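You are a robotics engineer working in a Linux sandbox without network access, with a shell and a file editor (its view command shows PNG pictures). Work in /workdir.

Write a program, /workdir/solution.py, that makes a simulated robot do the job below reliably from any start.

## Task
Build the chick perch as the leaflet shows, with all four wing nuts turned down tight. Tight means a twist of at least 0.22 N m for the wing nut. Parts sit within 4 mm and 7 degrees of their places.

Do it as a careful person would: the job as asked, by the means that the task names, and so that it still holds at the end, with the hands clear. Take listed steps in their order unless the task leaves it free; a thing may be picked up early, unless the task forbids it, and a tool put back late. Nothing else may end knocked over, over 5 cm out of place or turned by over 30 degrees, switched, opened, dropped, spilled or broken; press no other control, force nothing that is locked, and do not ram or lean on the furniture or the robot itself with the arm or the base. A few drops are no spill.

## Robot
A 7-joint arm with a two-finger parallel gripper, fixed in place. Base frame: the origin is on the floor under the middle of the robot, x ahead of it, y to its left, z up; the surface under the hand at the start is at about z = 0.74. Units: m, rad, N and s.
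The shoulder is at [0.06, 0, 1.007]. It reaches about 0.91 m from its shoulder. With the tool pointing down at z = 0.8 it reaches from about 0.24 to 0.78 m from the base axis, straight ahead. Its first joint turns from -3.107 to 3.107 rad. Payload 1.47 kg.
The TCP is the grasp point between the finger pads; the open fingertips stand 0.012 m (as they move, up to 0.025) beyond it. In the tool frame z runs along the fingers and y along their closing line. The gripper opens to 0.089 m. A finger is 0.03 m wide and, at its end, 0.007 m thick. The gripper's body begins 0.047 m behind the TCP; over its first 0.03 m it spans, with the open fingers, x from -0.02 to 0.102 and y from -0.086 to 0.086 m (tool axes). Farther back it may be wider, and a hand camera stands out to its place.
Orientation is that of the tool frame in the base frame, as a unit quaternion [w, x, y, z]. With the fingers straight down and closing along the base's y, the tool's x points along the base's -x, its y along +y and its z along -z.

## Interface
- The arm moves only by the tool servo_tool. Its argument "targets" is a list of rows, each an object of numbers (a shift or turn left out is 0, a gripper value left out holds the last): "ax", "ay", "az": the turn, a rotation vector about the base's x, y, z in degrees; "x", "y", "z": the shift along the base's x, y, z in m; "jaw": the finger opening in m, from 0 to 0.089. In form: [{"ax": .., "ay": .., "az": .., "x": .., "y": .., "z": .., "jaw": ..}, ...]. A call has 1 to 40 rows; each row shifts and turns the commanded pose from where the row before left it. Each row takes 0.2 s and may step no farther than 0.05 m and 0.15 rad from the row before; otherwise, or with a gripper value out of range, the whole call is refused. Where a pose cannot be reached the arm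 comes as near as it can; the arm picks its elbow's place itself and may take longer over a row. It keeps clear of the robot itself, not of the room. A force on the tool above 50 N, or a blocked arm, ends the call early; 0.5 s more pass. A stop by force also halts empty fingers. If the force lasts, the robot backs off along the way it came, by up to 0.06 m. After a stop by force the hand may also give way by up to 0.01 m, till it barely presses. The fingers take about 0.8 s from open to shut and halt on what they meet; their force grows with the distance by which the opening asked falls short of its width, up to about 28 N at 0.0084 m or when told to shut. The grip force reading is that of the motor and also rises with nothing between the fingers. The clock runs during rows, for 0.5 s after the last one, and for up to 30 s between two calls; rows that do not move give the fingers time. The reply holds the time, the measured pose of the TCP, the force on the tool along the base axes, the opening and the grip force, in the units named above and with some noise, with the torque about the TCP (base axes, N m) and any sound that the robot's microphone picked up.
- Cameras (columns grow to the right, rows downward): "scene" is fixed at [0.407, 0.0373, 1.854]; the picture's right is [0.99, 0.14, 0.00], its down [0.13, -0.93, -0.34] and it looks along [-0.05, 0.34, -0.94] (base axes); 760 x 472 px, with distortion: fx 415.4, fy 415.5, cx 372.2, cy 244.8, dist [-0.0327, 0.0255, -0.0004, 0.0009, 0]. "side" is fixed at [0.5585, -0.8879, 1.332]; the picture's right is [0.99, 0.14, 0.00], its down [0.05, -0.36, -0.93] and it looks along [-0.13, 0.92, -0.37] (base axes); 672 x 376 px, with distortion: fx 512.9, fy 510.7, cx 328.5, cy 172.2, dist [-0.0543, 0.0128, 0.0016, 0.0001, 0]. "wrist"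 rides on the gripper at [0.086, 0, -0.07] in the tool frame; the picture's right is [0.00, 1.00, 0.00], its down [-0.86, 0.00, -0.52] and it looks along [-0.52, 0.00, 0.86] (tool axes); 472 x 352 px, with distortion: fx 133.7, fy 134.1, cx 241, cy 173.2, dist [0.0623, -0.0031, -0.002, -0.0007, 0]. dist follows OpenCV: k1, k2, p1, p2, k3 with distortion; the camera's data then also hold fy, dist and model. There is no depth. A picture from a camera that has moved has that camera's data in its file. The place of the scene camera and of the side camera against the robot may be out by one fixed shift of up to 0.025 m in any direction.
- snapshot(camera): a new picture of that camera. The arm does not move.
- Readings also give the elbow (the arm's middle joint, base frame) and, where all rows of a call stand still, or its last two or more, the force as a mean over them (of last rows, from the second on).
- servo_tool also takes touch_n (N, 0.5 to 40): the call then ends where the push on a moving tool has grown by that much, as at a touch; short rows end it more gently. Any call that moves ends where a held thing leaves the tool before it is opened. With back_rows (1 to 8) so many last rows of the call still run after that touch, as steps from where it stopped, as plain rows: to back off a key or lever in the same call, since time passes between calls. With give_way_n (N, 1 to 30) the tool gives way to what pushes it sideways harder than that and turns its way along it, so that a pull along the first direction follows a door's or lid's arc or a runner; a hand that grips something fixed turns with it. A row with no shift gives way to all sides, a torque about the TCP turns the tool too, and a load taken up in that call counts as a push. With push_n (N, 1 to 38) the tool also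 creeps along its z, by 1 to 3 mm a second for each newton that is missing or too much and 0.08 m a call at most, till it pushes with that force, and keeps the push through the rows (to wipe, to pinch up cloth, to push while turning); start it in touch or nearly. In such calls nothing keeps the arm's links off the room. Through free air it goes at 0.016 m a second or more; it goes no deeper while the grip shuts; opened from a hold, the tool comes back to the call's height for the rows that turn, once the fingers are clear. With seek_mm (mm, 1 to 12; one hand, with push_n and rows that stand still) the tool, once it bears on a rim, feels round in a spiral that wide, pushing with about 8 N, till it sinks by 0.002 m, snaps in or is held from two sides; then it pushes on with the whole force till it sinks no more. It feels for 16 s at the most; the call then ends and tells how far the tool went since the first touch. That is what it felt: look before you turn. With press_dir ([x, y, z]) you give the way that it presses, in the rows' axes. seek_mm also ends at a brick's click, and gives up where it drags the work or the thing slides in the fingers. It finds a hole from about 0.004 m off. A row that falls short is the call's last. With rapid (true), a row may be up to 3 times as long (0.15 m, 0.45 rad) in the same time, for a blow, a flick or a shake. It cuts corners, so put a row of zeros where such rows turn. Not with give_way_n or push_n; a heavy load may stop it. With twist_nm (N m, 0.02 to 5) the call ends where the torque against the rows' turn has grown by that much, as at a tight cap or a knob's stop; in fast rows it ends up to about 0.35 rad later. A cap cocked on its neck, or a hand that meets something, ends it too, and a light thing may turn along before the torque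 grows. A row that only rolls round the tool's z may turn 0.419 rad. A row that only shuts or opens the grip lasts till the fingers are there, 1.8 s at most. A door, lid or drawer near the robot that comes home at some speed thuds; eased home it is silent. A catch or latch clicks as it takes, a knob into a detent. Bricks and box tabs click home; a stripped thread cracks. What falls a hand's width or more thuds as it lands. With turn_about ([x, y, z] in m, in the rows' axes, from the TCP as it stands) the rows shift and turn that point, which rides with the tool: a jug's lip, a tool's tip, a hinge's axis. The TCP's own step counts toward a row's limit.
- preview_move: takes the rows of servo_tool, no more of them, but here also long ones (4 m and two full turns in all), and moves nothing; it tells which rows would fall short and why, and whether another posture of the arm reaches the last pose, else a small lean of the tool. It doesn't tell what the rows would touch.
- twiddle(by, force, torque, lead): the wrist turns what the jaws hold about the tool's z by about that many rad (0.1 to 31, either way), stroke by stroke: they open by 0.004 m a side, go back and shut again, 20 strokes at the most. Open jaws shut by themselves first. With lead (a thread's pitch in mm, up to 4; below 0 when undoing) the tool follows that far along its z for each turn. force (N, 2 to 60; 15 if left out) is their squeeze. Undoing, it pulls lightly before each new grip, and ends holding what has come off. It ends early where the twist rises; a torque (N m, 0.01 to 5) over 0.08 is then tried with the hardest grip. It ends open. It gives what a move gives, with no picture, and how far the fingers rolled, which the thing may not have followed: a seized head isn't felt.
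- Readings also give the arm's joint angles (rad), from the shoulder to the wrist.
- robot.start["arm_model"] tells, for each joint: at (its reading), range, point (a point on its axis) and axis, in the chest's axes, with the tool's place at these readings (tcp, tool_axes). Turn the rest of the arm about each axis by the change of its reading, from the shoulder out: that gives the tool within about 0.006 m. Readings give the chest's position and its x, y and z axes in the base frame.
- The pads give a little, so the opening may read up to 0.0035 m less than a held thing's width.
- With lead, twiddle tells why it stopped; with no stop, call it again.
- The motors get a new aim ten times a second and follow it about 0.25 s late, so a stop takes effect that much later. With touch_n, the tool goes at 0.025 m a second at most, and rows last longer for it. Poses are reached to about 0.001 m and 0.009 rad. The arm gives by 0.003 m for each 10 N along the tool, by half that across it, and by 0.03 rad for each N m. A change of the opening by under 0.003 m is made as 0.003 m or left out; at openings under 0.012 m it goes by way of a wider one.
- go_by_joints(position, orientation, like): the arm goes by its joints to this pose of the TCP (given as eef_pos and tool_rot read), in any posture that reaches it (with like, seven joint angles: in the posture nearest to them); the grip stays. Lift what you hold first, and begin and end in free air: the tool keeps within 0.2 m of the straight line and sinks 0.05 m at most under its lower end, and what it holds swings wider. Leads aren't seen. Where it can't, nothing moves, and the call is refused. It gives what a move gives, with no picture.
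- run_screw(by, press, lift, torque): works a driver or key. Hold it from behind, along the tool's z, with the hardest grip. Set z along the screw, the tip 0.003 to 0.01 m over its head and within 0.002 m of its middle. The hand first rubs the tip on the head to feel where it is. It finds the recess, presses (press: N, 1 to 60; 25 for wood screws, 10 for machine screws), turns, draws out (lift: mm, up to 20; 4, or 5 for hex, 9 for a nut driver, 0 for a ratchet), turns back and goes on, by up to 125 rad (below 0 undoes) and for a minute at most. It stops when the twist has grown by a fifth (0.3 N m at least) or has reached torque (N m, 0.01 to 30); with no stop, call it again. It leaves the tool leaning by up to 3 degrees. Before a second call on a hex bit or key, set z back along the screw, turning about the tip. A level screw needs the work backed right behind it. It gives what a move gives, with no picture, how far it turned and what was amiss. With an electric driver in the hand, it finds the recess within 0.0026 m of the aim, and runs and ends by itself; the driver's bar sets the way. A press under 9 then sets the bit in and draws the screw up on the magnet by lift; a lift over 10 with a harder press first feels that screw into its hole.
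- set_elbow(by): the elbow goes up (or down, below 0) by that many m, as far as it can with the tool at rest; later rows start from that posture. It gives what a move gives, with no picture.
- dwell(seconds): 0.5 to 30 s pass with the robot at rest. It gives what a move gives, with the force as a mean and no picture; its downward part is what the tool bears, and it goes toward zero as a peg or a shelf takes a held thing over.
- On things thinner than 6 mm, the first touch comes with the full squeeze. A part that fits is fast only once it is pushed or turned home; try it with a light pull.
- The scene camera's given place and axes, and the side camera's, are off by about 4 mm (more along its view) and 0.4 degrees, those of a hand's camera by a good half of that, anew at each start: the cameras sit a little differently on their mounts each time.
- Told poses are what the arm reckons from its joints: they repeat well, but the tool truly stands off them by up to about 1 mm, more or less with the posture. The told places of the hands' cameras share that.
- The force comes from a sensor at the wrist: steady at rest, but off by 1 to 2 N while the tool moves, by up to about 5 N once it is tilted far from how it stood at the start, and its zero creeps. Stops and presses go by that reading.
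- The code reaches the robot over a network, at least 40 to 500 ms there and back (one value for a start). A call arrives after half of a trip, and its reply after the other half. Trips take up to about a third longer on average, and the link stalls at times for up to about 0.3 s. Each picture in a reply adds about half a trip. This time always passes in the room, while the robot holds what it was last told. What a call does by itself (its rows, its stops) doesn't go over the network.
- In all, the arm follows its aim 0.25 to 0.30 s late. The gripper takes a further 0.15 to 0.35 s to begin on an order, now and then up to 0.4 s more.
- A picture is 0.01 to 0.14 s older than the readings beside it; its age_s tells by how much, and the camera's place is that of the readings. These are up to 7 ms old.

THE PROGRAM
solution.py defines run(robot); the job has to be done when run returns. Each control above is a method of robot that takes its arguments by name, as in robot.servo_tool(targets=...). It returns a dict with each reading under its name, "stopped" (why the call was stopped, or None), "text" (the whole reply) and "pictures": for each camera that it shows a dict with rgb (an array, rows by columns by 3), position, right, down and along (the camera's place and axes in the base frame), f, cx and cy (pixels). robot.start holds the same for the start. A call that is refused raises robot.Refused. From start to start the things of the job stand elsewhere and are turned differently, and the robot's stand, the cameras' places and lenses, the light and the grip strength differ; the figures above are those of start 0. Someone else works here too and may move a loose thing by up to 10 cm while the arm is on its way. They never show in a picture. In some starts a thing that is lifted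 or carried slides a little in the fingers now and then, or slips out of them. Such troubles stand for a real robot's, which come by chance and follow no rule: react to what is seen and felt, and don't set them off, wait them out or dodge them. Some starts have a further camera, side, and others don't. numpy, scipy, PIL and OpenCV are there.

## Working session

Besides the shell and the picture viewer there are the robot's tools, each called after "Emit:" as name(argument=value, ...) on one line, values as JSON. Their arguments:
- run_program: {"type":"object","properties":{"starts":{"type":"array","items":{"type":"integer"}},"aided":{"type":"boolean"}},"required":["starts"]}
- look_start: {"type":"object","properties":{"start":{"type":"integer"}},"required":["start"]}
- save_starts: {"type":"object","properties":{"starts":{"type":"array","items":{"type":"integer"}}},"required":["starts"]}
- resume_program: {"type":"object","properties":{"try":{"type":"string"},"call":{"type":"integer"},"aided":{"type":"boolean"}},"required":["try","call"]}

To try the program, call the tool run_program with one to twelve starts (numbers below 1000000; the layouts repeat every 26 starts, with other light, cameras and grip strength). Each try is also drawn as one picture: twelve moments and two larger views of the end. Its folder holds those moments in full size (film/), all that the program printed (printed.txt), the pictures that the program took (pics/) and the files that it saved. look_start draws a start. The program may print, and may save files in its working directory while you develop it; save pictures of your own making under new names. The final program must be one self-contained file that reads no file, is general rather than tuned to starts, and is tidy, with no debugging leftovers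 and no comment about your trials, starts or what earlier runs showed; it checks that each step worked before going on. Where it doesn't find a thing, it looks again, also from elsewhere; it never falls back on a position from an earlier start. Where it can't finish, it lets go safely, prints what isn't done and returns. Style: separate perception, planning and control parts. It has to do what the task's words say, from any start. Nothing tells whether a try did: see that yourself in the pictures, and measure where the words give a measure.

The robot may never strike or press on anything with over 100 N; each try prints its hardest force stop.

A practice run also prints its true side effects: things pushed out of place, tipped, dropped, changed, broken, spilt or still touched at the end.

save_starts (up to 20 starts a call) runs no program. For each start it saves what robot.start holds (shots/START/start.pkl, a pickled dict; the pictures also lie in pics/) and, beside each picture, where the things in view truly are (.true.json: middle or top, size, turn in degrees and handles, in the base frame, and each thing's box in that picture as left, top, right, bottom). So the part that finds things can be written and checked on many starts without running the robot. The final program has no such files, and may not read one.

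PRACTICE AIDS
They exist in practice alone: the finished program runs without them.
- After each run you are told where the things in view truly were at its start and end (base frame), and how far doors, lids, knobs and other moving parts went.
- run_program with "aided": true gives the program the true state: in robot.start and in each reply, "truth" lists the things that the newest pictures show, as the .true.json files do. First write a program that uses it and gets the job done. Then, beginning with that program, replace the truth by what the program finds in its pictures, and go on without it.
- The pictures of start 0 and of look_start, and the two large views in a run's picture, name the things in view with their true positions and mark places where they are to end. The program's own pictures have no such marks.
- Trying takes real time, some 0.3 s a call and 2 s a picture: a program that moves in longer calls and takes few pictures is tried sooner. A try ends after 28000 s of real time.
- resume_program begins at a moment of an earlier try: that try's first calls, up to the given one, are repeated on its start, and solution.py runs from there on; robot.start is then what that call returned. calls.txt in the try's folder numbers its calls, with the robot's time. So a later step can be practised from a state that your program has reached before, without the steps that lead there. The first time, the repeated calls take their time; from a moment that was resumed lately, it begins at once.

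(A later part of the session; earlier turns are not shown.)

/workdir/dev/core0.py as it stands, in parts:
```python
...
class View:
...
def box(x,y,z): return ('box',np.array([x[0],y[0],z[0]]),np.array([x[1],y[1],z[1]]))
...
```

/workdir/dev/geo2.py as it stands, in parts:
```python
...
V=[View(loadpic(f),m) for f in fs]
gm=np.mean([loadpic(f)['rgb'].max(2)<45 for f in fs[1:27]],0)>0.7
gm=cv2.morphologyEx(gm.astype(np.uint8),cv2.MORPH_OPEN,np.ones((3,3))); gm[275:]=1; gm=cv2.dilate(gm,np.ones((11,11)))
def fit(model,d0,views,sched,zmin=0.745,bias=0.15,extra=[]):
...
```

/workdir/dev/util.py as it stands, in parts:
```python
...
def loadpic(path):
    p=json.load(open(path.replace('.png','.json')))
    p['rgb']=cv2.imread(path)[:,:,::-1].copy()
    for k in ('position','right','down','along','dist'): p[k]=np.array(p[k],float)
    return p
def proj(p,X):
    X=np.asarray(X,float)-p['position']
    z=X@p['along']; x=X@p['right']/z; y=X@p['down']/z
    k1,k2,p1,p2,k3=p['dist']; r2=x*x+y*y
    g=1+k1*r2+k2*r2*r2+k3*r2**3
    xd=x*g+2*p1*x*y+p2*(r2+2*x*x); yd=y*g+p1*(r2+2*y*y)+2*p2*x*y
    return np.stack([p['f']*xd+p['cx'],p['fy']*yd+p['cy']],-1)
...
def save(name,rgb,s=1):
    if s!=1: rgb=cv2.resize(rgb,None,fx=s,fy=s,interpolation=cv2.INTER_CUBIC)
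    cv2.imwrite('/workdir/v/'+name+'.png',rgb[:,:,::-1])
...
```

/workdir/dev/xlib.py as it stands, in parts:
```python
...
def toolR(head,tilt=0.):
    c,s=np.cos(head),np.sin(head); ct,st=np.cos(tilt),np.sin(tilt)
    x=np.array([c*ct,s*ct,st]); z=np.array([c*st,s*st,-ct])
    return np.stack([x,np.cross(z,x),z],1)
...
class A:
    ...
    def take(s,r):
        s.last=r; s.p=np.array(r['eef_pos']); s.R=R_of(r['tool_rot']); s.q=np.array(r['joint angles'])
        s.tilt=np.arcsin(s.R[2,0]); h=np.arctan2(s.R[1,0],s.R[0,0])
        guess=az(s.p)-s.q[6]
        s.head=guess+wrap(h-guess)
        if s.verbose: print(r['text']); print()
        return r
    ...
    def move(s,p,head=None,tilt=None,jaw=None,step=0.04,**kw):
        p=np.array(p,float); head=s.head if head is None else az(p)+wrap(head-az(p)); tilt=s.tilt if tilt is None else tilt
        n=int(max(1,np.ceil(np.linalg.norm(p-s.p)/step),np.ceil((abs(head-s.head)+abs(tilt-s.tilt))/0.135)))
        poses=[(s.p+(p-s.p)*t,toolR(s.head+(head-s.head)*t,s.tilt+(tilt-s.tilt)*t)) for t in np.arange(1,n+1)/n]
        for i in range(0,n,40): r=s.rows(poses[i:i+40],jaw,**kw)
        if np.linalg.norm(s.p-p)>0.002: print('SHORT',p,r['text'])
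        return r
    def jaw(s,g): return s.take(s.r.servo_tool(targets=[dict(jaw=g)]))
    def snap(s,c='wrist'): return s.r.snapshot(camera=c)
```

View /workdir/v/a.png

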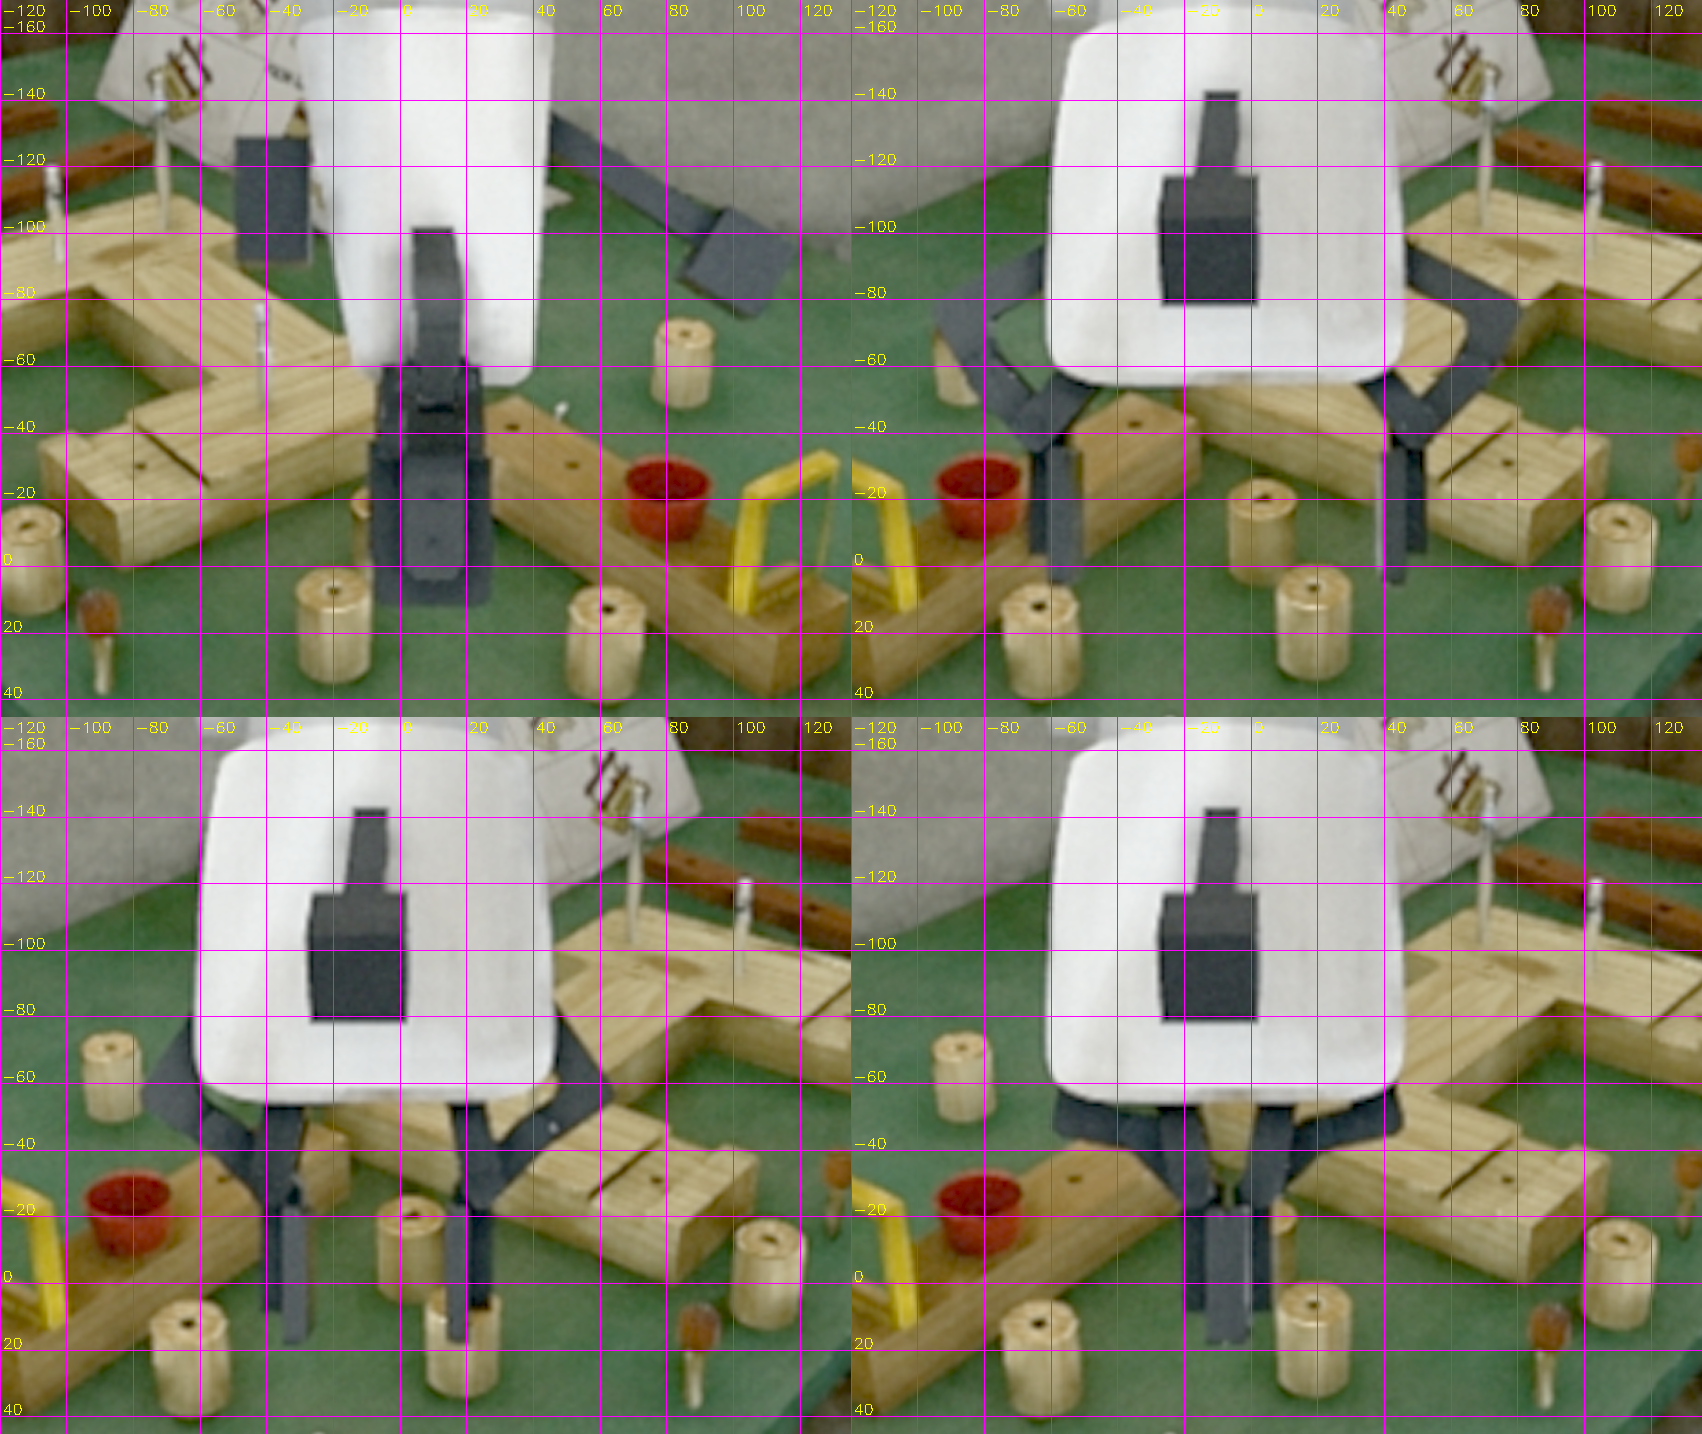

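```bash
cd /workdir/dev; sed -i "s/        if np.linalg.norm(s.p-p)>0.002: print('SHORT',p,r\['text'\])/        if np.linalg.norm(s.p-p)>0.002 and not kw: print('SHORT',p,r['stopped'])/" xlib.py; cat >> xlib.py <<'E'
D=np.radians
_f=open('log.txt','w')
def L(*x): print(*x,file=_f,flush=True)
def tip(g): return 0.0122+np.sqrt(0.055**2-(0.035465-(0.089-g)/2)**2)-0.042039
def st(a,tag=''):
    r=a.last; extra=[l for l in r['text'].split('\n') if l.split(':')[0] not in ('clock','eef_pos','tool_rot','contact_force','wrist_torque','finger_gap','gripper_force','joint angles','elbow','chest position','chest axes','mean force') and not l.startswith('joints allow')]
    L(tag,r['clock'],a.p,round(np.degrees(a.head),1),'F',r['contact_force'],'T',r['wrist_torque'],'gap',r['finger_gap'],r['gripper_force'],' | '.join(extra).replace('the force on the tool changed by as much as was asked; the commanded pose now lies on the row\'s line, as far along as the tool got','TOUCH'))
def over(a,p,h,t=0,z=0.99,jaw=None):
    a.move([a.p[0],a.p[1],max(z,a.p[2])]); a.move([p[0],p[1],z],h,t,jaw=jaw); a.move(p,h,t)
def down(a,z,n=4,step=0.002):
    k=max(1,int(np.ceil(abs(z-a.p[2])/step))); return a.take(a.r.servo_tool(targets=[{'z':(z-a.p[2])/k}]*k,touch_n=n))
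def up(a,d,n=3): return a.take(a.r.servo_tool(targets=[{'z':d/n}]*n))
def tr(a,name):
    r=a.snap()
    for t in r.get('truth',[]):
        if t['name']==name and np.hypot(*(np.array(t['centre'][:2])-a.p[:2]))<0.05: L('   truth',t['centre'],t['yaw'],t['tilt'],t['foot_top_z'])
E
cat xlib.py > ../solution.py; cat >> ../solution.py <<'E'
def run(robot):
    a=A(robot)
    over(a,[0.38,0.1,0.85],0)
    for ax in 'xy':
        o=[]
        for i in range(22): a.take(robot.servo_tool(targets=[{ax:0.0002}])); o.append(a.p['xyz'.index(ax)]*1000)
        L(ax,np.round(np.array(o)-o[0],1).tolist())
    o=[]
    for i in range(16): a.take(robot.servo_tool(targets=[{'az':0.15}])); o.append(np.degrees(a.head))
    L('az',np.round(o,2).tolist())
    a.jaw(0.04)
    for depth in (0.005,0.012,0.02,0.028,0.035):
        a.move([0.425,0.115,0.83],0,0);a.move([0.425,0.115,0.778-depth+tip(0.04)]); a.take(robot.servo_tool(targets=[{'y':0.002}]*25,touch_n=2)); L('depth',depth,'thick',round(0.18-a.p[1]-0.02,4),a.last['contact_force'])
        a.move(a.p-[0,0.01,0])
    off=np.array([0.0009,-0.0004,0]); B=np.array([0.466,0.0996,0])
    # pale rail
    over(a,np.array([0.446-0.025,0.307,0.82])+off,0,jaw=0.042); a.snap(); down(a,0.747+tip(0.034),3,0.004); st(a,'at rail'); a.jaw(0); st(a,'shut'); a.snap(); up(a,0.05); st(a,'lift'); tr(a,'pale rail')
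    over(a,B+[-0.085,-0.025,0.82],D(90)); st(a,'over'); tr(a,'pale rail'); down(a,0.795); st(a,'down');tr(a,'pale rail'); a.jaw(0.05); up(a,0.05); tr(a,'pale rail')
    for p,y in (([0.292,0.023],0.125),([0.284,-0.15],-0.125)):
        over(a,np.array([p[0],p[1],0.85])+off,D(-30),jaw=0.035); a.snap(); down(a,0.777+tip(0.019),3,0.004); st(a,'at peg'); a.jaw(0); st(a,'shut'); up(a,0.05); st(a,'lift'); tr(a,'wooden peg'); a.snap('side')
        over(a,B+[-0.085,y,0.86],D(0)); st(a,'over'); tr(a,'wooden peg')
        for n in (3,6,12,20):
            down(a,0.812,n); st(a,'down %d'%n)
        tr(a,'wooden peg'); a.jaw(0.035); up(a,0.04); tr(a,'wooden peg'); a.snap('side')
E
```

```text
(no output)
```

Emit:
run_program(starts=[20], aided=true)

```text
start 20: the program ran to its end; ended at 203 s after 146 calls; force stops 0; side effects: none; picture: runs/007_start20/film.png
truly, at the start (base frame, m): pale rail middle [0.446, 0.307, 0.749], turned 0.0 degrees; stained rail middle [0.492, 0.398, 0.749], turned 12.0 degrees; stained rail middle [0.464, 0.55, 0.749], turned 0.0 degrees; round spacer middle [0.387, -0.199, 0.762], turned -27.0 degrees; round spacer middle [0.485, -0.29, 0.762], turned -45.0 degrees; round spacer middle [0.601, -0.412, 0.762], turned 136.0 degrees; round spacer middle [0.291, -0.06, 0.762], turned 51.0 degrees; round spacer middle [0.456, -0.153, 0.762], turned -76.0 degrees; round spacer middle [0.723, -0.115, 0.762], turned 80.0 degrees; wooden peg middle [0.292, 0.023, 0.767], turned -56.0 degrees; wooden peg middle [0.284, -0.15, 0.767], turned 43.0 degrees; treat cup middle [0.565, -0.25, 0.784], turned -90.0 degrees; small mirror middle [0.565, -0.325, 0.806], turned 0.0 degrees; wing nut middle [0.69, -0.322, 0.75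], turned 111.0 degrees; wing nut middle [0.347, -0.381, 0.75], turned 24.0 degrees; wing nut middle [0.615, -0.109, 0.75], turned -169.0 degrees
truly, at the end (base frame, m): pale rail middle [0.381, 0.099, 0.784], turned 91.0 degrees; stained rail middle [0.492, 0.398, 0.749], turned 12.0 degrees; stained rail middle [0.464, 0.55, 0.749], turned 0.0 degrees; round spacer middle [0.387, -0.199, 0.762], turned -27.0 degrees; round spacer middle [0.485, -0.29, 0.762], turned -45.0 degrees; round spacer middle [0.601, -0.412, 0.762], turned 136.0 degrees; round spacer middle [0.291, -0.06, 0.762], turned 51.0 degrees; round spacer middle [0.456, -0.153, 0.762], turned -76.0 degrees; round spacer middle [0.723, -0.115, 0.762], turned 80.0 degrees; wooden peg middle [0.375, 0.225, 0.796], turned -16.0 degrees; wooden peg middle [0.377, -0.026, 0.797], turned 78.0 degrees; treat cup middle [0.565, -0.25, 0.784], turned -90.0 degrees; small mirror middle [0.565, -0.325, 0.806], turned 0.0 degrees; wing nut middle [0.69, -0.322, 0.75], turned 111.0 degrees; wing nut middle [0.347, -0.381, 0.75], turned 24.0 degrees; wing nut middle [0.615, -0.109, 0.75], turned -169.0 degrees
```

```bash
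cd /workdir; cat runs/007*/log.txt
```

```text
x [0.0, 0.0, 1.2, 1.1, 1.1, 1.1, 1.1, 2.1, 2.0, 2.0, 2.0, 2.0, 3.3, 3.2, 3.2, 3.2, 3.2, 4.3, 4.2, 4.2, 4.2, 4.2]
y [0.0, 0.0, 0.0, 1.2, 1.1, 1.1, 1.1, 1.1, 2.1, 2.0, 2.0, 2.0, 2.0, 3.1, 3.0, 3.0, 3.0, 3.0, 4.1, 4.0, 4.0, 4.0]
az [-0.11, 0.46, 0.46, 0.46, 0.92, 0.92, 0.92, 0.92, 1.38, 1.38, 1.38, 1.95, 1.95, 1.95, 2.41, 2.41]
depth 0.005 thick 0.0063 [0.5, -2.1, 0.0]
depth 0.012 thick 0.0135 [0.7, -1.8, -0.2]
depth 0.02 thick 0.0135 [0.6, -1.4, 0.3]
depth 0.028 thick 0.0136 [0.7, -1.6, 0.1]
depth 0.035 thick 0.0134 [0.7, -1.7, 0.0]
at rail 118.4 [0.4217 0.3059 0.7715] 0.3 F [0.2, -0.4, 0.3] T [0.06, 0.03, 0.02] gap 0.0428 0.0 
shut 120.4 [0.4218 0.3058 0.7718] 0.2 F [0.5, -0.8, 1.8] T [0.08, 0.28, 0.02] gap 0.034 27.5 
lift 122.2 [0.4219 0.3061 0.8211] 0.2 F [0.2, -1.0, -1.1] T [0.15, 0.06, 0.01] gap 0.034 27.7 
   truth [0.446, 0.306, 0.8] 0.0 0 [0.79, 0.809]
over 129.4 [0.3812 0.0746 0.8205] 90.0 F [0.7, -0.8, -1.0] T [0.1, 0.12, 0.02] gap 0.034 28.3 
   truth [0.381, 0.099, 0.798] 90.0 0 [0.788, 0.808]
down 132.1 [0.3816 0.0745 0.8098] 90.0 F [-0.3, -0.7, 1.5] T [0.02, 0.02, 0.0] gap 0.034 27.6 stopped in row 8: TOUCH
   truth [0.382, 0.099, 0.787] 90.0 0 [0.778, 0.797]
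   truth [0.381, 0.099, 0.784] 90.0 15 [0.77, 0.797]
at peg 146.5 [0.293  0.0228 0.8022] -29.7 F [0.7, -0.5, 0.1] T [0.07, 0.11, 0.01] gap 0.0354 0.1 
shut 148.1 [0.293  0.0228 0.8021] -29.7 F [0.7, -0.7, 0.1] T [0.1, 0.12, 0.01] gap 0.0187 27.9 
lift 149.5 [0.2927 0.0226 0.8521] -29.7 F [0.4, -0.6, -0.3] T [0.1, 0.06, 0.01] gap 0.0187 27.9 
   truth [0.292, 0.023, 0.817] -56.0 0 [0.79, 0.845]
over 155.4 [0.3807 0.2246 0.8605] -0.2 F [0.5, -0.4, -0.3] T [0.07, 0.07, 0.01] gap 0.0187 27.9 
   truth [0.379, 0.225, 0.825] -27.0 0 [0.798, 0.853]
down 3 158.6 [0.3808 0.2239 0.8447] -0.2 F [0.2, -0.3, 0.1] T [0.07, 0.08, 0.02] gap 0.0187 28.0 stopped in row 10: TOUCH
down 6 160.1 [0.3808 0.224  0.8442] -0.2 F [0.0, -0.5, 0.5] T [0.09, 0.03, 0.02] gap 0.0187 28.1 stopped in row 4: TOUCH
down 12 161.8 [0.3806 0.2248 0.8434] -0.2 F [-0.6, -0.2, 1.9] T [0.08, 0.08, 0.01] gap 0.0187 28.3 stopped in row 5: TOUCH
down 20 165.8 [0.3838 0.225  0.8222] -0.1 F [-0.8, -0.9, 1.5] T [0.07, 0.15, 0.01] gap 0.0184 28.2 stopped in row 16: TOUCH
   truth [0.38, 0.225, 0.797] -27.0 4 [0.769, 0.825]
   truth [0.376, 0.225, 0.796] -16.0 21 [0.766, 0.826]
at peg 179.7 [ 0.2846 -0.1503  0.8018] -30.3 F [0.6, -1.2, 0.1] T [0.16, 0.1, 0.01] gap 0.0354 0.0 
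shut 181.3 [ 0.2846 -0.1503  0.802 ] -30.3 F [0.6, -1.2, 0.1] T [0.16, 0.12, 0.02] gap 0.0187 28.3 
lift 182.7 [ 0.2844 -0.1502  0.8525] -30.3 F [0.5, -0.8, -0.1] T [0.11, 0.09, 0.0] gap 0.0187 27.8 
   truth [0.284, -0.15, 0.818] 43.0 0 [0.791, 0.846]
over 188.2 [ 0.3802 -0.0256  0.8596] -0.2 F [0.1, -0.7, -0.4] T [0.1, 0.04, 0.02] gap 0.0187 27.9 
   truth [0.379, -0.025, 0.825] 73.0 0 [0.798, 0.853]
down 3 191.4 [ 0.3805 -0.0254  0.8441] -0.2 F [-0.3, -0.6, 0.3] T [0.1, 0.03, 0.02] gap 0.0187 27.9 stopped in row 10: TOUCH
down 6 192.9 [ 0.3808 -0.0255  0.844 ] -0.2 F [-0.1, -0.9, 0.8] T [0.12, 0.01, 0.01] gap 0.0187 27.6 stopped in row 3: TOUCH
down 12 194.7 [ 0.3815 -0.0259  0.8423] -0.2 F [0.4, -0.8, 0.2] T [0.09, 0.07, 0.01] gap 0.0187 28.2 stopped in row 5: TOUCH
down 20 199.0 [ 0.3838 -0.0263  0.8222] -0.2 F [-1.5, -1.0, 2.0] T [0.12, 0.04, 0.0] gap 0.0184 27.8 stopped in row 16: TOUCH
   truth [0.381, -0.026, 0.798] 80.0 4 [0.769, 0.826]
   truth [0.377, -0.026, 0.797] 78.0 21 [0.767, 0.826]
```

```bash
cd /workdir/dev; cat > geo3.py <<'E'
import geo2
from geo2 import *
fs=sorted(glob.glob('/workdir/runs/007_start20/pics/*wrist.png'))
geo2.V[:]=[View(loadpic(f),m) for f in fs]
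print(len(fs))
ims=[]
for i in (1,2,4,5,7,8,9,10):
    im=np.clip(V[i].rgb*1.5,0,255).astype(np.uint8); cv2.putText(im,str(i),(10,340),0,1,(255,255,0),2); ims.append(im)
save('a',np.vstack([np.hstack(ims[:4]),np.hstack(ims[4:])]))
def base(d):
    S=[];H=[];x,y=d['x'],d['y'];t=0.778+d.get('z',0)
    for sg in (-1,1):
        yy=sorted([y+sg*0.1695,y+sg*0.0805])
        S+=[box((x-0.125,x-0.103),yy,(0.74,t)),box((x-0.103,x-0.067),yy,(0.74,t-0.008)),box((x-0.067,x+0.125),yy,(0.74,t))]
        H+=[(x-0.085,y+sg*0.125,0.004,t-0.008)]
    S+=[box((x-0.002,x+0.087),(y-0.0805,y+0.0805),(0.74,t))]
    return S,H
geo2.gm[185:,150:330]=1
fit(base,dict(x=0.466,y=0.1),[4],(3,2,1.5,1.5),extra=[box((0.363,0.399),(-0.07,0.27),(0.787,0.809))])
fit(lambda d:([box((d['x']-0.017,d['x']+0.017),(d['y']-0.165,d['y']+0.165),(d['z']-0.019,d['z']))],[(d['x'],d['y']+0.125,0.0043,d['z'])]),dict(x=0.381,y=0.099,z=0.8075),[4],(3,2,1.5,1.5))
print(V[4].C0,V[4].C)
fit(lambda d:([box((d['x']-0.165,d['x']+0.165),(d['y']-0.017,d['y']+0.017),(0.74,0.759))],[(d['x']+0.125,d['y'],d['r'],0.759)]),dict(x=0.446,y=0.307,r=0.004),[1],(3,2,1.5,1.5))
E
python3 geo3.py
```

```text
17
109 0.19 {'x': 0.4655, 'y': 0.0995}
59 0.16 {'x': 0.3821, 'y': 0.099, 'z': 0.8071}
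[0.3817 0.1596 0.8916] [0.38467087 0.15897376 0.89076903]
92 0.31 {'x': 0.446, 'y': 0.306, 'r': 0.004}
```

View /workdir/v/a.png

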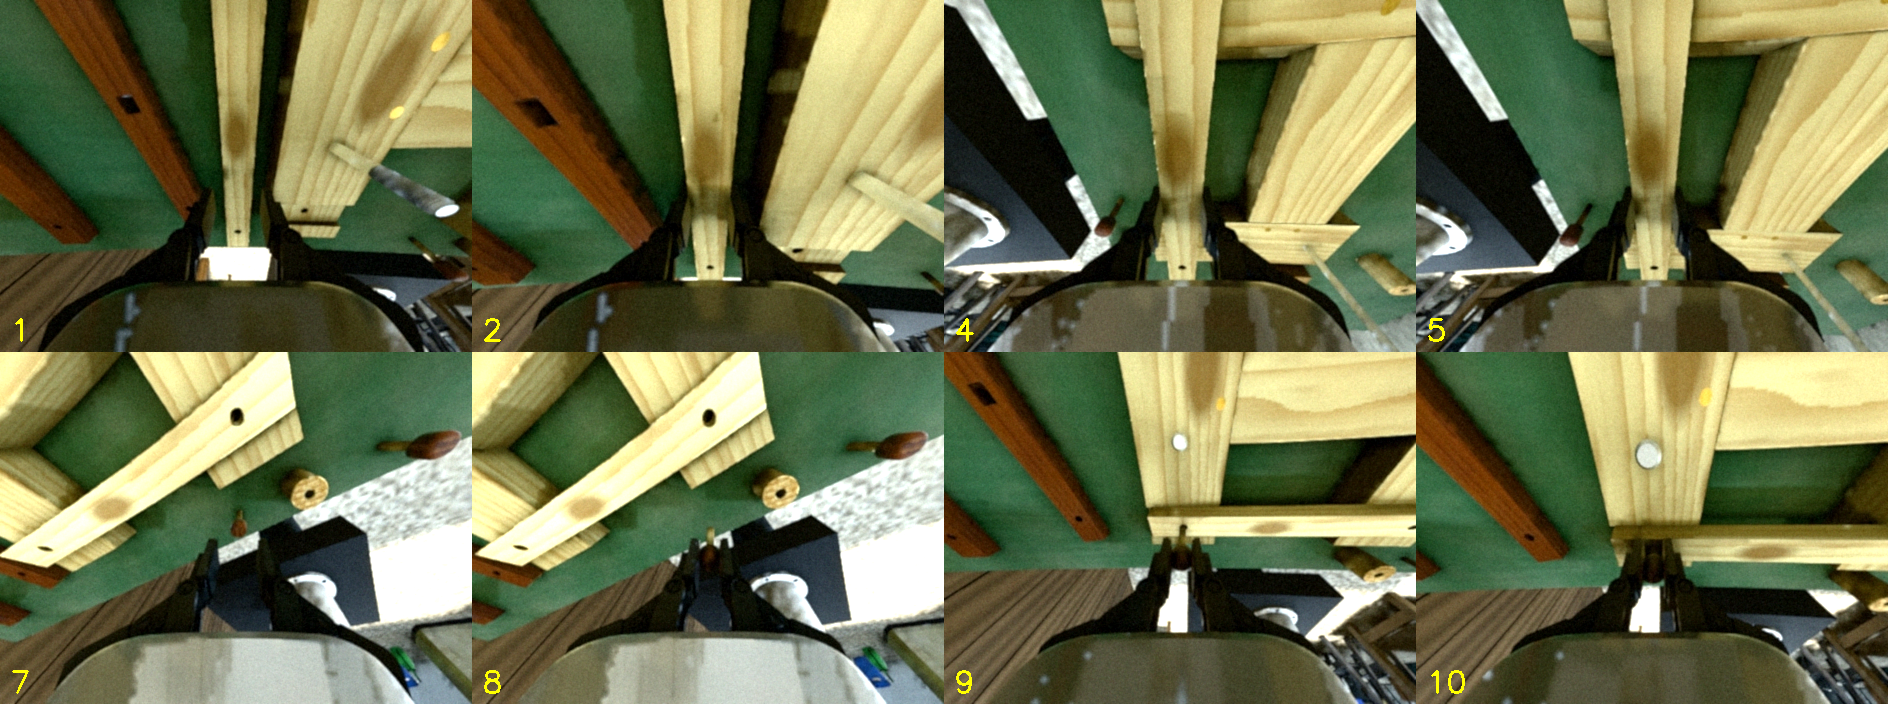

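```bash
cd /workdir/dev; cat >> xlib.py <<'E'
def settle(a,p,h,t=0):
    R=toolR(h,t)
    for i in range(3):
        e=np.round((np.array(p)-a.p)/0.00104)*0.00104; w=np.round(Rot.from_matrix(R@a.R.T).as_rotvec()/0.0087)*0.5
        if not e.any() and not w.any(): break
        a.take(a.r.servo_tool(targets=[dict(x=e[0],y=e[1],z=e[2],ax=w[0],ay=w[1],az=w[2])]))
def go(a,p,h,t=0,z=0.99,jaw=None):
    over(a,p,h,t,z,jaw); settle(a,p,h,t)
B=np.array([0.465,0.1,0])
E
cat xlib.py > ../solution.py; cat >> ../solution.py <<'E'
def run(robot):
    a=A(robot)
    go(a,[0.446+0.03,0.307,0.82],0,jaw=0.042); a.snap(); down(a,0.747+tip(0.034),3,0.004); a.jaw(0); st(a,'shut'); up(a,0.05); tr(a,'pale rail')
    go(a,B+[-0.085,0.03,0.82],D(90)); st(a,'over'); tr(a,'pale rail'); down(a,0.795); st(a,'down');tr(a,'pale rail'); a.jaw(0.05); up(a,0.05); tr(a,'pale rail')
    for p,y in (([0.292,0.023],0.125),([0.284,-0.15],-0.125)):
        go(a,[p[0],p[1],0.85],D(-30),jaw=0.035); a.snap(); down(a,0.777+tip(0.019),3,0.004); a.jaw(0); up(a,0.05); st(a,'lift'); tr(a,'wooden peg')
        go(a,B+[-0.085,y,0.855],D(0)); st(a,'over'); tr(a,'wooden peg')
        for n in (3,6,12,20,25):
            down(a,0.812,n); st(a,'down %d'%n)
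        tr(a,'wooden peg'); a.jaw(0.035); up(a,0.04); tr(a,'wooden peg'); a.snap('side')
    for p,(x,y,lv) in zip(([0.387,-0.199],[0.485,-0.29],[0.601,-0.412],[0.291,-0.06],[0.456,-0.153],[0.723,-0.115]),((0,.125,0),(0,-.125,0),(.085,.125,0),(.085,-.125,0),(.085,.125,1),(.085,-.125,1))):
        go(a,[p[0],p[1],0.85],D(90),jaw=0.05); a.snap(); down(a,0.771+tip(0.035),3,0.004); a.jaw(0); st(a,'shut'); up(a,0.05)
        top=0.893 if x else 0.848; h=0.031+tip(0.035)
        go(a,B+[x,y,top+0.008+h],D(0),z=1.0); st(a,'over'); tr(a,'round spacer')
        down(a,0.778+0.045*lv+h-0.002,3); st(a,'down'); tr(a,'round spacer'); a.jaw(0.05); up(a,0.09); tr(a,'round spacer')
    for p,yaw,x in (([0.492,0.398],12,0),([0.464,0.55],0,0.085)):
        go(a,[p[0]+0.0,p[1],0.82],D(yaw),jaw=0.05); a.snap(); down(a,0.747+tip(0.034),3,0.004); a.jaw(0); st(a,'shut'); up(a,0.05); tr(a,'stained rail')
        top=0.893 if x else 0.848; h=0.007+tip(0.034)
        go(a,B+[x,0,top+0.008+h],D(90)); st(a,'over'); tr(a,'stained rail'); down(a,top-0.025+h-0.002,4); st(a,'down'); tr(a,'stained rail'); a.jaw(0.05); up(a,0.05); tr(a,'stained rail'); a.snap('side')
    go(a,[0.347,-0.381,0.81],D(24),jaw=0.03); a.snap(); a.snap('side')
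    for h in (-60,-130,24):
        a.move([0.347,-0.381,0.79],D(h),0); a.snap()
    settle(a,[0.347,-0.381,0.79],D(24)); st(a,'nut')
E
```

```text
(no output)
```

Emit:
run_program(starts=[20], aided=true)

```text
start 20: the program crashed; ended at 188 s after 119 calls; force stops 0; side effects: perch spacer2 is still touched; picture: runs/008_start20/film.png
truly, at the start (base frame, m): pale rail middle [0.446, 0.307, 0.749], turned 0.0 degrees; stained rail middle [0.492, 0.398, 0.749], turned 12.0 degrees; stained rail middle [0.464, 0.55, 0.749], turned 0.0 degrees; round spacer middle [0.387, -0.199, 0.762], turned -27.0 degrees; round spacer middle [0.485, -0.29, 0.762], turned -45.0 degrees; round spacer middle [0.601, -0.412, 0.762], turned 136.0 degrees; round spacer middle [0.291, -0.06, 0.762], turned 51.0 degrees; round spacer middle [0.456, -0.153, 0.762], turned -76.0 degrees; round spacer middle [0.723, -0.115, 0.762], turned 80.0 degrees; wooden peg middle [0.292, 0.023, 0.767], turned -56.0 degrees; wooden peg middle [0.284, -0.15, 0.767], turned 43.0 degrees; treat cup middle [0.565, -0.25, 0.784], turned -90.0 degrees; small mirror middle [0.565, -0.325, 0.806], turned 0.0 degrees; wing nut middle [0.69, -0.322, 0.75], turned 111.0 degrees; wing nut middle [0.347, -0.381, 0.75], turned 24.0 degrees; wing nut middle [0.615, -0.109, 0.75], turned -169.0 degrees
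truly, at the end (base frame, m): pale rail middle [0.374, 0.1, 0.779], turned 92.0 degrees; stained rail middle [0.492, 0.398, 0.749], turned 12.0 degrees; stained rail middle [0.464, 0.55, 0.749], turned 0.0 degrees; round spacer middle [0.487, 0.261, 0.796], turned 80.0 degrees; round spacer middle [0.464, -0.023, 0.8], turned -152.0 degrees; round spacer middle [0.549, 0.225, 0.923], turned 46.0 degrees; round spacer middle [0.291, -0.06, 0.762], turned 51.0 degrees; round spacer middle [0.456, -0.153, 0.762], turned -76.0 degrees; round spacer middle [0.723, -0.115, 0.762], turned 80.0 degrees; wooden peg middle [0.388, 0.225, 0.793], turned -129.0 degrees; wooden peg middle [0.379, -0.026, 0.779], turned 74.0 degrees; treat cup middle [0.565, -0.25, 0.784], turned -90.0 degrees; small mirror middle [0.565, -0.325, 0.806], turned 0.0 degrees; wing nut middle [0.69, -0.322, 0.75], turned 111.0 degrees; wing nut middle [0.347, -0.381, 0.75], turned 24.0 degrees; wing nut middle [0.615, -0.109, 0.75], turned -169.0 degrees
Traceback (most recent call last):
  File "solution.py", line 77, in run
    down(a,0.778+0.045*lv+h-0.002,3); st(a,'down'); tr(a,'round spacer'); a.jaw(0.05); up(a,0.09); tr(a,'round spacer')
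    ~~~~^^^^^^^^^^^^^^^^^^^^^^^^^^^^
  File "solution.py", line 48, in down
    k=max(1,int(np.ceil(abs(z-a.p[2])/step))); return a.take(a.r.servo_tool(targets=[{'z':(z-a.p[2])/k}]*k,touch_n=n))
                                                             ~~~~~~~~~~~~~~^^^^^^^^^^^^^^^^^^^^^^^^^^^^^^^^^^^^^^^^^^
Refused: the rows must be a list of 1 to 40 entries
```

```bash
cd /workdir; cat runs/008*/log.txt; tail -2 runs/008*/calls.txt
```

```text
shut 14.1 [0.4763 0.3067 0.7716] 0.2 F [-0.3, -1.2, 2.7] T [0.05, 0.22, -0.01] gap 0.034 28.1 
   truth [0.445, 0.307, 0.8] 0.0 0 [0.79, 0.809]
over 23.6 [0.3803 0.1296 0.8204] 90.2 F [0.2, -0.5, -1.2] T [0.13, 0.04, 0.0] gap 0.034 27.7 
   truth [0.38, 0.1, 0.798] 90.0 0 [0.788, 0.809]
down 27.1 [0.3804 0.1299 0.8015] 90.2 F [-0.4, -0.1, 1.1] T [0.27, 0.08, 0.05] gap 0.034 28.0 stopped in row 12: TOUCH
   truth [0.38, 0.1, 0.78] 90.0 0 [0.77, 0.789]
   truth [0.38, 0.1, 0.779] 90.0 0 [0.77, 0.789]
lift 46.7 [0.2909 0.0226 0.8521] -30.0 F [0.2, -0.1, -0.2] T [0.01, 0.02, -0.01] gap 0.0187 27.8 
   truth [0.292, 0.023, 0.817] -56.0 1 [0.79, 0.845]
over 57.0 [0.3803 0.2258 0.8551] -0.1 F [0.1, -0.4, -0.2] T [0.06, 0.01, -0.01] gap 0.0187 27.8 
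   truth [0.381, 0.226, 0.821] -26.0 2 [0.793, 0.848]
down 3 59.0 [0.3803 0.226  0.8509] -0.1 F [0.2, -0.5, 0.5] T [0.1, 0.06, 0.0] gap 0.0187 27.1 stopped in row 4: TOUCH
down 6 60.4 [0.3809 0.226  0.8507] -0.1 F [-0.3, -0.4, 0.4] T [0.08, 0.01, 0.0] gap 0.0187 27.8 stopped in row 3: TOUCH
down 12 62.1 [0.3812 0.2266 0.8504] -0.1 F [-0.3, -0.2, 1.1] T [0.09, 0.09, 0.01] gap 0.0187 27.8 stopped in row 5: TOUCH
down 20 66.9 [0.386  0.226  0.8166] -0.5 F [7.0, -1.5, 6.5] T [0.05, -0.05, 0.03] gap 0.0184 28.2 
down 25 68.3 [0.3859 0.2257 0.8141] -0.3 F [6.5, -3.6, 11.6] T [-0.08, 0.12, 0.05] gap 0.0184 28.2 
   truth [0.387, 0.226, 0.803] -41.0 56 [0.777, 0.829]
   truth [0.388, 0.225, 0.792] -127.0 103 [0.775, 0.81]
lift 90.0 [ 0.2832 -0.1511  0.8524] -29.8 F [0.4, -0.6, 0.0] T [0.11, 0.06, -0.01] gap 0.0187 28.2 
   truth [0.283, -0.15, 0.817] 43.0 2 [0.789, 0.845]
over 95.3 [ 0.3798 -0.0254  0.8554] -0.1 F [0.2, -0.3, -0.1] T [0.04, 0.03, 0.0] gap 0.0187 28.2 
   truth [0.379, -0.025, 0.82] 73.0 2 [0.792, 0.848]
down 3 97.2 [ 0.3799 -0.0254  0.8513] -0.1 F [0.5, -0.5, 0.1] T [0.06, 0.07, 0.0] gap 0.0187 27.8 stopped in row 4: TOUCH
down 6 100.5 [ 0.3807 -0.0255  0.8322] -0.1 F [0.8, -0.5, 0.3] T [0.08, 0.08, 0.0] gap 0.0187 27.5 stopped in row 12: TOUCH
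down 12 103.5 [ 0.3802 -0.0257  0.8145] -0.1 F [-1.3, -0.7, 5.6] T [0.1, 0.06, 0.0] gap 0.0187 27.7 
down 20 104.7 [ 0.3803 -0.0257  0.8144] -0.1 F [-3.9, -0.4, 10.9] T [0.1, 0.14, 0.01] gap 0.0187 27.7 
down 25 105.9 [ 0.3805 -0.0258  0.8143] -0.0 F [-7.3, 0.2, 18.5] T [0.13, 0.23, 0.01] gap 0.0187 28.0 
   truth [0.379, -0.026, 0.779] 73.0 1 [0.752, 0.807]
   truth [0.379, -0.026, 0.78] 74.0 0 [0.752, 0.807]
shut 124.6 [ 0.3873 -0.1986  0.7956] 89.8 F [0.1, -0.5, 0.3] T [0.1, 0.02, 0.01] gap 0.0347 28.0 
over 132.2 [0.4651 0.2254 0.911 ] 0.2 F [0.3, -0.2, 0.2] T [0.03, 0.04, 0.01] gap 0.034 27.6 
   truth [0.464, 0.225, 0.877] -106.0 0 [0.855, 0.9]
down 134.6 [0.4656 0.2254 0.9035] 0.2 F [0.2, -0.6, 0.4] T [0.08, 0.06, 0.0] gap 0.034 27.5 stopped in row 6: TOUCH
   truth [0.465, 0.225, 0.871] -106.0 0 [0.848, 0.893]
   truth [0.487, 0.261, 0.796] 80.0 90 [0.771, 0.82]
shut 151.1 [ 0.485  -0.2905  0.7966] 89.9 F [0.7, -0.5, 0.5] T [0.08, 0.09, 0.01] gap 0.0337 28.3 
over 159.7 [ 0.4646 -0.0252  0.911 ] -0.2 F [0.4, -0.6, -0.2] T [0.09, 0.07, 0.02] gap 0.0337 27.9 
   truth [0.465, -0.025, 0.877] -135.0 0 [0.855, 0.9]
down 161.9 [ 0.465  -0.0249  0.9046] -0.2 F [0.4, -0.7, 0.5] T [0.11, 0.05, 0.01] gap 0.0337 27.5 stopped in row 6: TOUCH
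   truth [0.466, -0.025, 0.871] -135.0 0 [0.848, 0.893]
   truth [0.464, -0.023, 0.8] -152.0 0 [0.778, 0.823]
shut 177.5 [ 0.6011 -0.4121  0.796 ] 90.2 F [0.2, -0.7, 0.1] T [0.1, 0.05, 0.01] gap 0.034 27.7 
over 187.5 [0.5495 0.2246 0.9567] 0.1 F [0.5, -0.8, 0.0] T [0.11, 0.08, 0.02] gap 0.034 28.4 
   truth [0.549, 0.225, 0.923] 46.0 0 [0.9, 0.945]
117 187.5 s servo_tool
118 187.8 s snapshot
```

```bash
cd /workdir/dev; sed -i "s/k=max(1,int(np.ceil(abs(z-a.p\[2\])\/step)))/k=min(40,max(1,int(np.ceil(abs(z-a.p[2])\/step))))/" xlib.py; cat xlib.py > ../solution.py; cat >> ../solution.py <<'E'
def run(robot):
    a=A(robot)
    for p,(x,y,lv) in zip(([0.387,-0.199],[0.485,-0.29]),((0,.125,0),(0,-.125,0))):
        go(a,[p[0],p[1],0.85],D(90),jaw=0.05); a.snap(); down(a,0.771+tip(0.035),3,0.004); a.jaw(0); st(a,'shut'); up(a,0.05)
        top=0.893 if x else 0.848; h=0.031+tip(0.035)
        go(a,B+[x,y,top+0.008+h],D(0),z=1.0); st(a,'over'); tr(a,'round spacer')
        down(a,0.778+0.045*lv+h-0.002,3); st(a,'down'); tr(a,'round spacer'); a.jaw(0.05); up(a,0.09); tr(a,'round spacer')
    for p,yaw,x in (([0.492,0.398],12,0),):
        go(a,[p[0]+0.03*np.cos(D(yaw)),p[1]+0.03*np.sin(D(yaw)),0.82],D(yaw),jaw=0.05); a.snap(); down(a,0.747+tip(0.034),3,0.004); a.jaw(0); st(a,'shut'); up(a,0.05); tr(a,'stained rail')
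        top=0.893 if x else 0.848; h=0.007+tip(0.034)
        go(a,B+[x,0.03,top+0.008+h],D(90)); st(a,'over'); tr(a,'stained rail'); down(a,top-0.025+h-0.002,4); st(a,'down'); tr(a,'stained rail'); a.jaw(0.05); up(a,0.05); tr(a,'stained rail'); a.snap('side')
    go(a,[0.347,-0.381,0.81],D(24),jaw=0.03); a.snap(); a.snap('side')
    for h in (-60,-130,-200,24):
        a.move([0.347,-0.381,0.79],D(h),0); a.snap()
    settle(a,[0.347,-0.381,0.79],D(24)); st(a,'nut')
    a.move([0.347,-0.381,0.77],D(24),0); a.snap(); a.move([0.347,-0.381,0.77],D(-66),0,jaw=0.06); a.snap();a.move([0.347,-0.381,0.79],D(-66),0); a.move([0.347,-0.381,0.79],D(24),0,jaw=0.03); settle(a,[0.347,-0.381,0.79],D(24));
E
```

```text
(no output)
```

Emit:
run_program(starts=[20], aided=true)

```text
start 20: the program ran to its end; ended at 154 s after 85 calls; force stops 0; side effects: none; picture: runs/009_start20/film.png
truly, at the start (base frame, m): pale rail middle [0.446, 0.307, 0.749], turned 0.0 degrees; stained rail middle [0.492, 0.398, 0.749], turned 12.0 degrees; stained rail middle [0.464, 0.55, 0.749], turned 0.0 degrees; round spacer middle [0.387, -0.199, 0.762], turned -27.0 degrees; round spacer middle [0.485, -0.29, 0.762], turned -45.0 degrees; round spacer middle [0.601, -0.412, 0.762], turned 136.0 degrees; round spacer middle [0.291, -0.06, 0.762], turned 51.0 degrees; round spacer middle [0.456, -0.153, 0.762], turned -76.0 degrees; round spacer middle [0.723, -0.115, 0.762], turned 80.0 degrees; wooden peg middle [0.292, 0.023, 0.767], turned -56.0 degrees; wooden peg middle [0.284, -0.15, 0.767], turned 43.0 degrees; treat cup middle [0.565, -0.25, 0.784], turned -90.0 degrees; small mirror middle [0.565, -0.325, 0.806], turned 0.0 degrees; wing nut middle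 [0.69, -0.322, 0.75], turned 111.0 degrees; wing nut middle [0.347, -0.381, 0.75], turned 24.0 degrees; wing nut middle [0.615, -0.109, 0.75], turned -169.0 degrees
truly, at the end (base frame, m): pale rail middle [0.446, 0.307, 0.749], turned 0.0 degrees; stained rail middle [0.466, 0.101, 0.832], turned 90.0 degrees; stained rail middle [0.464, 0.55, 0.749], turned 0.0 degrees; round spacer middle [0.465, 0.226, 0.8], turned -117.0 degrees; round spacer middle [0.465, -0.025, 0.8], turned -135.0 degrees; round spacer middle [0.601, -0.412, 0.762], turned 136.0 degrees; round spacer middle [0.291, -0.06, 0.762], turned 51.0 degrees; round spacer middle [0.456, -0.153, 0.762], turned -76.0 degrees; round spacer middle [0.723, -0.115, 0.762], turned 80.0 degrees; wooden peg middle [0.292, 0.023, 0.767], turned -56.0 degrees; wooden peg middle [0.284, -0.15, 0.767], turned 43.0 degrees; treat cup middle [0.565, -0.25, 0.784], turned -90.0 degrees; small mirror middle [0.565, -0.325, 0.806], turned 0.0 degrees; wing nut middle [0.69, -0.322, 0.75], turned 111.0 degrees; wing nut middle [0.347, -0.381, 0.75], turned 24.0 degrees; wing nut middle [0.615, -0.109, 0.75], turned -169.0 degrees
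SHORT [ 0.485 -0.29   0.99 ] None
```

```bash
cd /workdir; cat runs/009*/log.txt; tail -2 runs/009*/calls.txt; cd dev;  python3 - <<'E'
from util import *
fs=sorted(glob.glob('/workdir/runs/009_start20/pics/*wrist.png'))
ims=[]
for f in fs[-7:]:
    p=loadpic(f); c=proj(p,[0.347,-0.381,0.75]).round(); s=8
    ims.append(cv2.warpAffine(np.clip(p['rgb']*1.5,0,255).astype(np.uint8),np.array([[s,0,-(c[0]-28)*s],[0,s,-(c[1]-28)*s]],float),(56*s,56*s),flags=cv2.INTER_LANCZOS4))
p=loadpic(sorted(glob.glob('/workdir/runs/009_start20/pics/*side.png'))[0]);c=proj(p,[0.347,-0.381,0.75]).round()
ims.append(cv2.warpAffine(np.clip(p['rgb']*1.5,0,255).astype(np.uint8),np.array([[s,0,-(c[0]-28)*s],[0,s,-(c[1]-28)*s]],float),(56*s,56*s),flags=cv2.INTER_LANCZOS4))
save('a',np.vstack([np.hstack(ims[:4]),np.hstack(ims[4:])]))
E
```

```text
shut 16.4 [ 0.3866 -0.199   0.7961] 89.9 F [0.2, -0.5, 0.4] T [0.08, 0.05, 0.0] gap 0.0347 27.9 
over 27.1 [0.4648 0.2253 0.912 ] -0.2 F [0.5, -0.5, 0.1] T [0.08, 0.07, 0.01] gap 0.0347 27.7 
   truth [0.465, 0.226, 0.878] -117.0 1 [0.856, 0.901]
down 36.4 [0.4646 0.2252 0.8341] -0.2 F [0.3, -0.5, 0.3] T [0.07, 0.02, -0.01] gap 0.0347 27.2 stopped in row 40: TOUCH
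   truth [0.465, 0.226, 0.801] -117.0 1 [0.778, 0.823]
   truth [0.465, 0.226, 0.8] -117.0 0 [0.778, 0.823]
shut 55.9 [ 0.4846 -0.2901  0.7955] 89.9 F [0.3, -0.1, 0.3] T [0.03, 0.04, -0.01] gap 0.0337 27.8 
over 64.6 [ 0.4645 -0.0249  0.9112] -0.2 F [0.2, -0.5, -0.3] T [0.08, 0.01, -0.01] gap 0.0337 27.7 
   truth [0.465, -0.025, 0.879] -135.0 0 [0.856, 0.901]
down 73.9 [ 0.465  -0.0252  0.8333] -0.2 F [0.3, -0.4, 0.3] T [0.05, 0.04, 0.0] gap 0.0337 28.1 stopped in row 40: TOUCH
   truth [0.465, -0.025, 0.801] -135.0 0 [0.778, 0.823]
   truth [0.465, -0.025, 0.8] -135.0 0 [0.778, 0.823]
shut 92.6 [0.5216 0.4036 0.7719] 11.8 F [0.8, -0.4, 0.4] T [0.12, -0.05, -0.01] gap 0.034 27.8 
   truth [0.492, 0.398, 0.8] 12.0 0 [0.79, 0.809]
over 105.6 [0.4648 0.1297 0.8865] 90.2 F [0.4, -0.8, -1.0] T [0.14, 0.06, -0.01] gap 0.034 28.0 
   truth [0.465, 0.1, 0.864] 90.0 0 [0.855, 0.874]
down 110.5 [0.4654 0.1304 0.8551] 90.2 F [0.4, -1.0, 0.0] T [0.25, 0.06, 0.01] gap 0.034 27.9 stopped in row 17: TOUCH
   truth [0.466, 0.101, 0.833] 90.0 0 [0.823, 0.842]
   truth [0.466, 0.101, 0.832] 90.0 0 [0.823, 0.842]
nut 143.5 [ 0.3466 -0.3806  0.7903] 24.1 F [0.7, -0.9, 0.3] T [0.13, 0.12, 0.0] gap 0.0303 0.0 
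84 152.6 s servo_tool
85 153.6 s servo_tool
```

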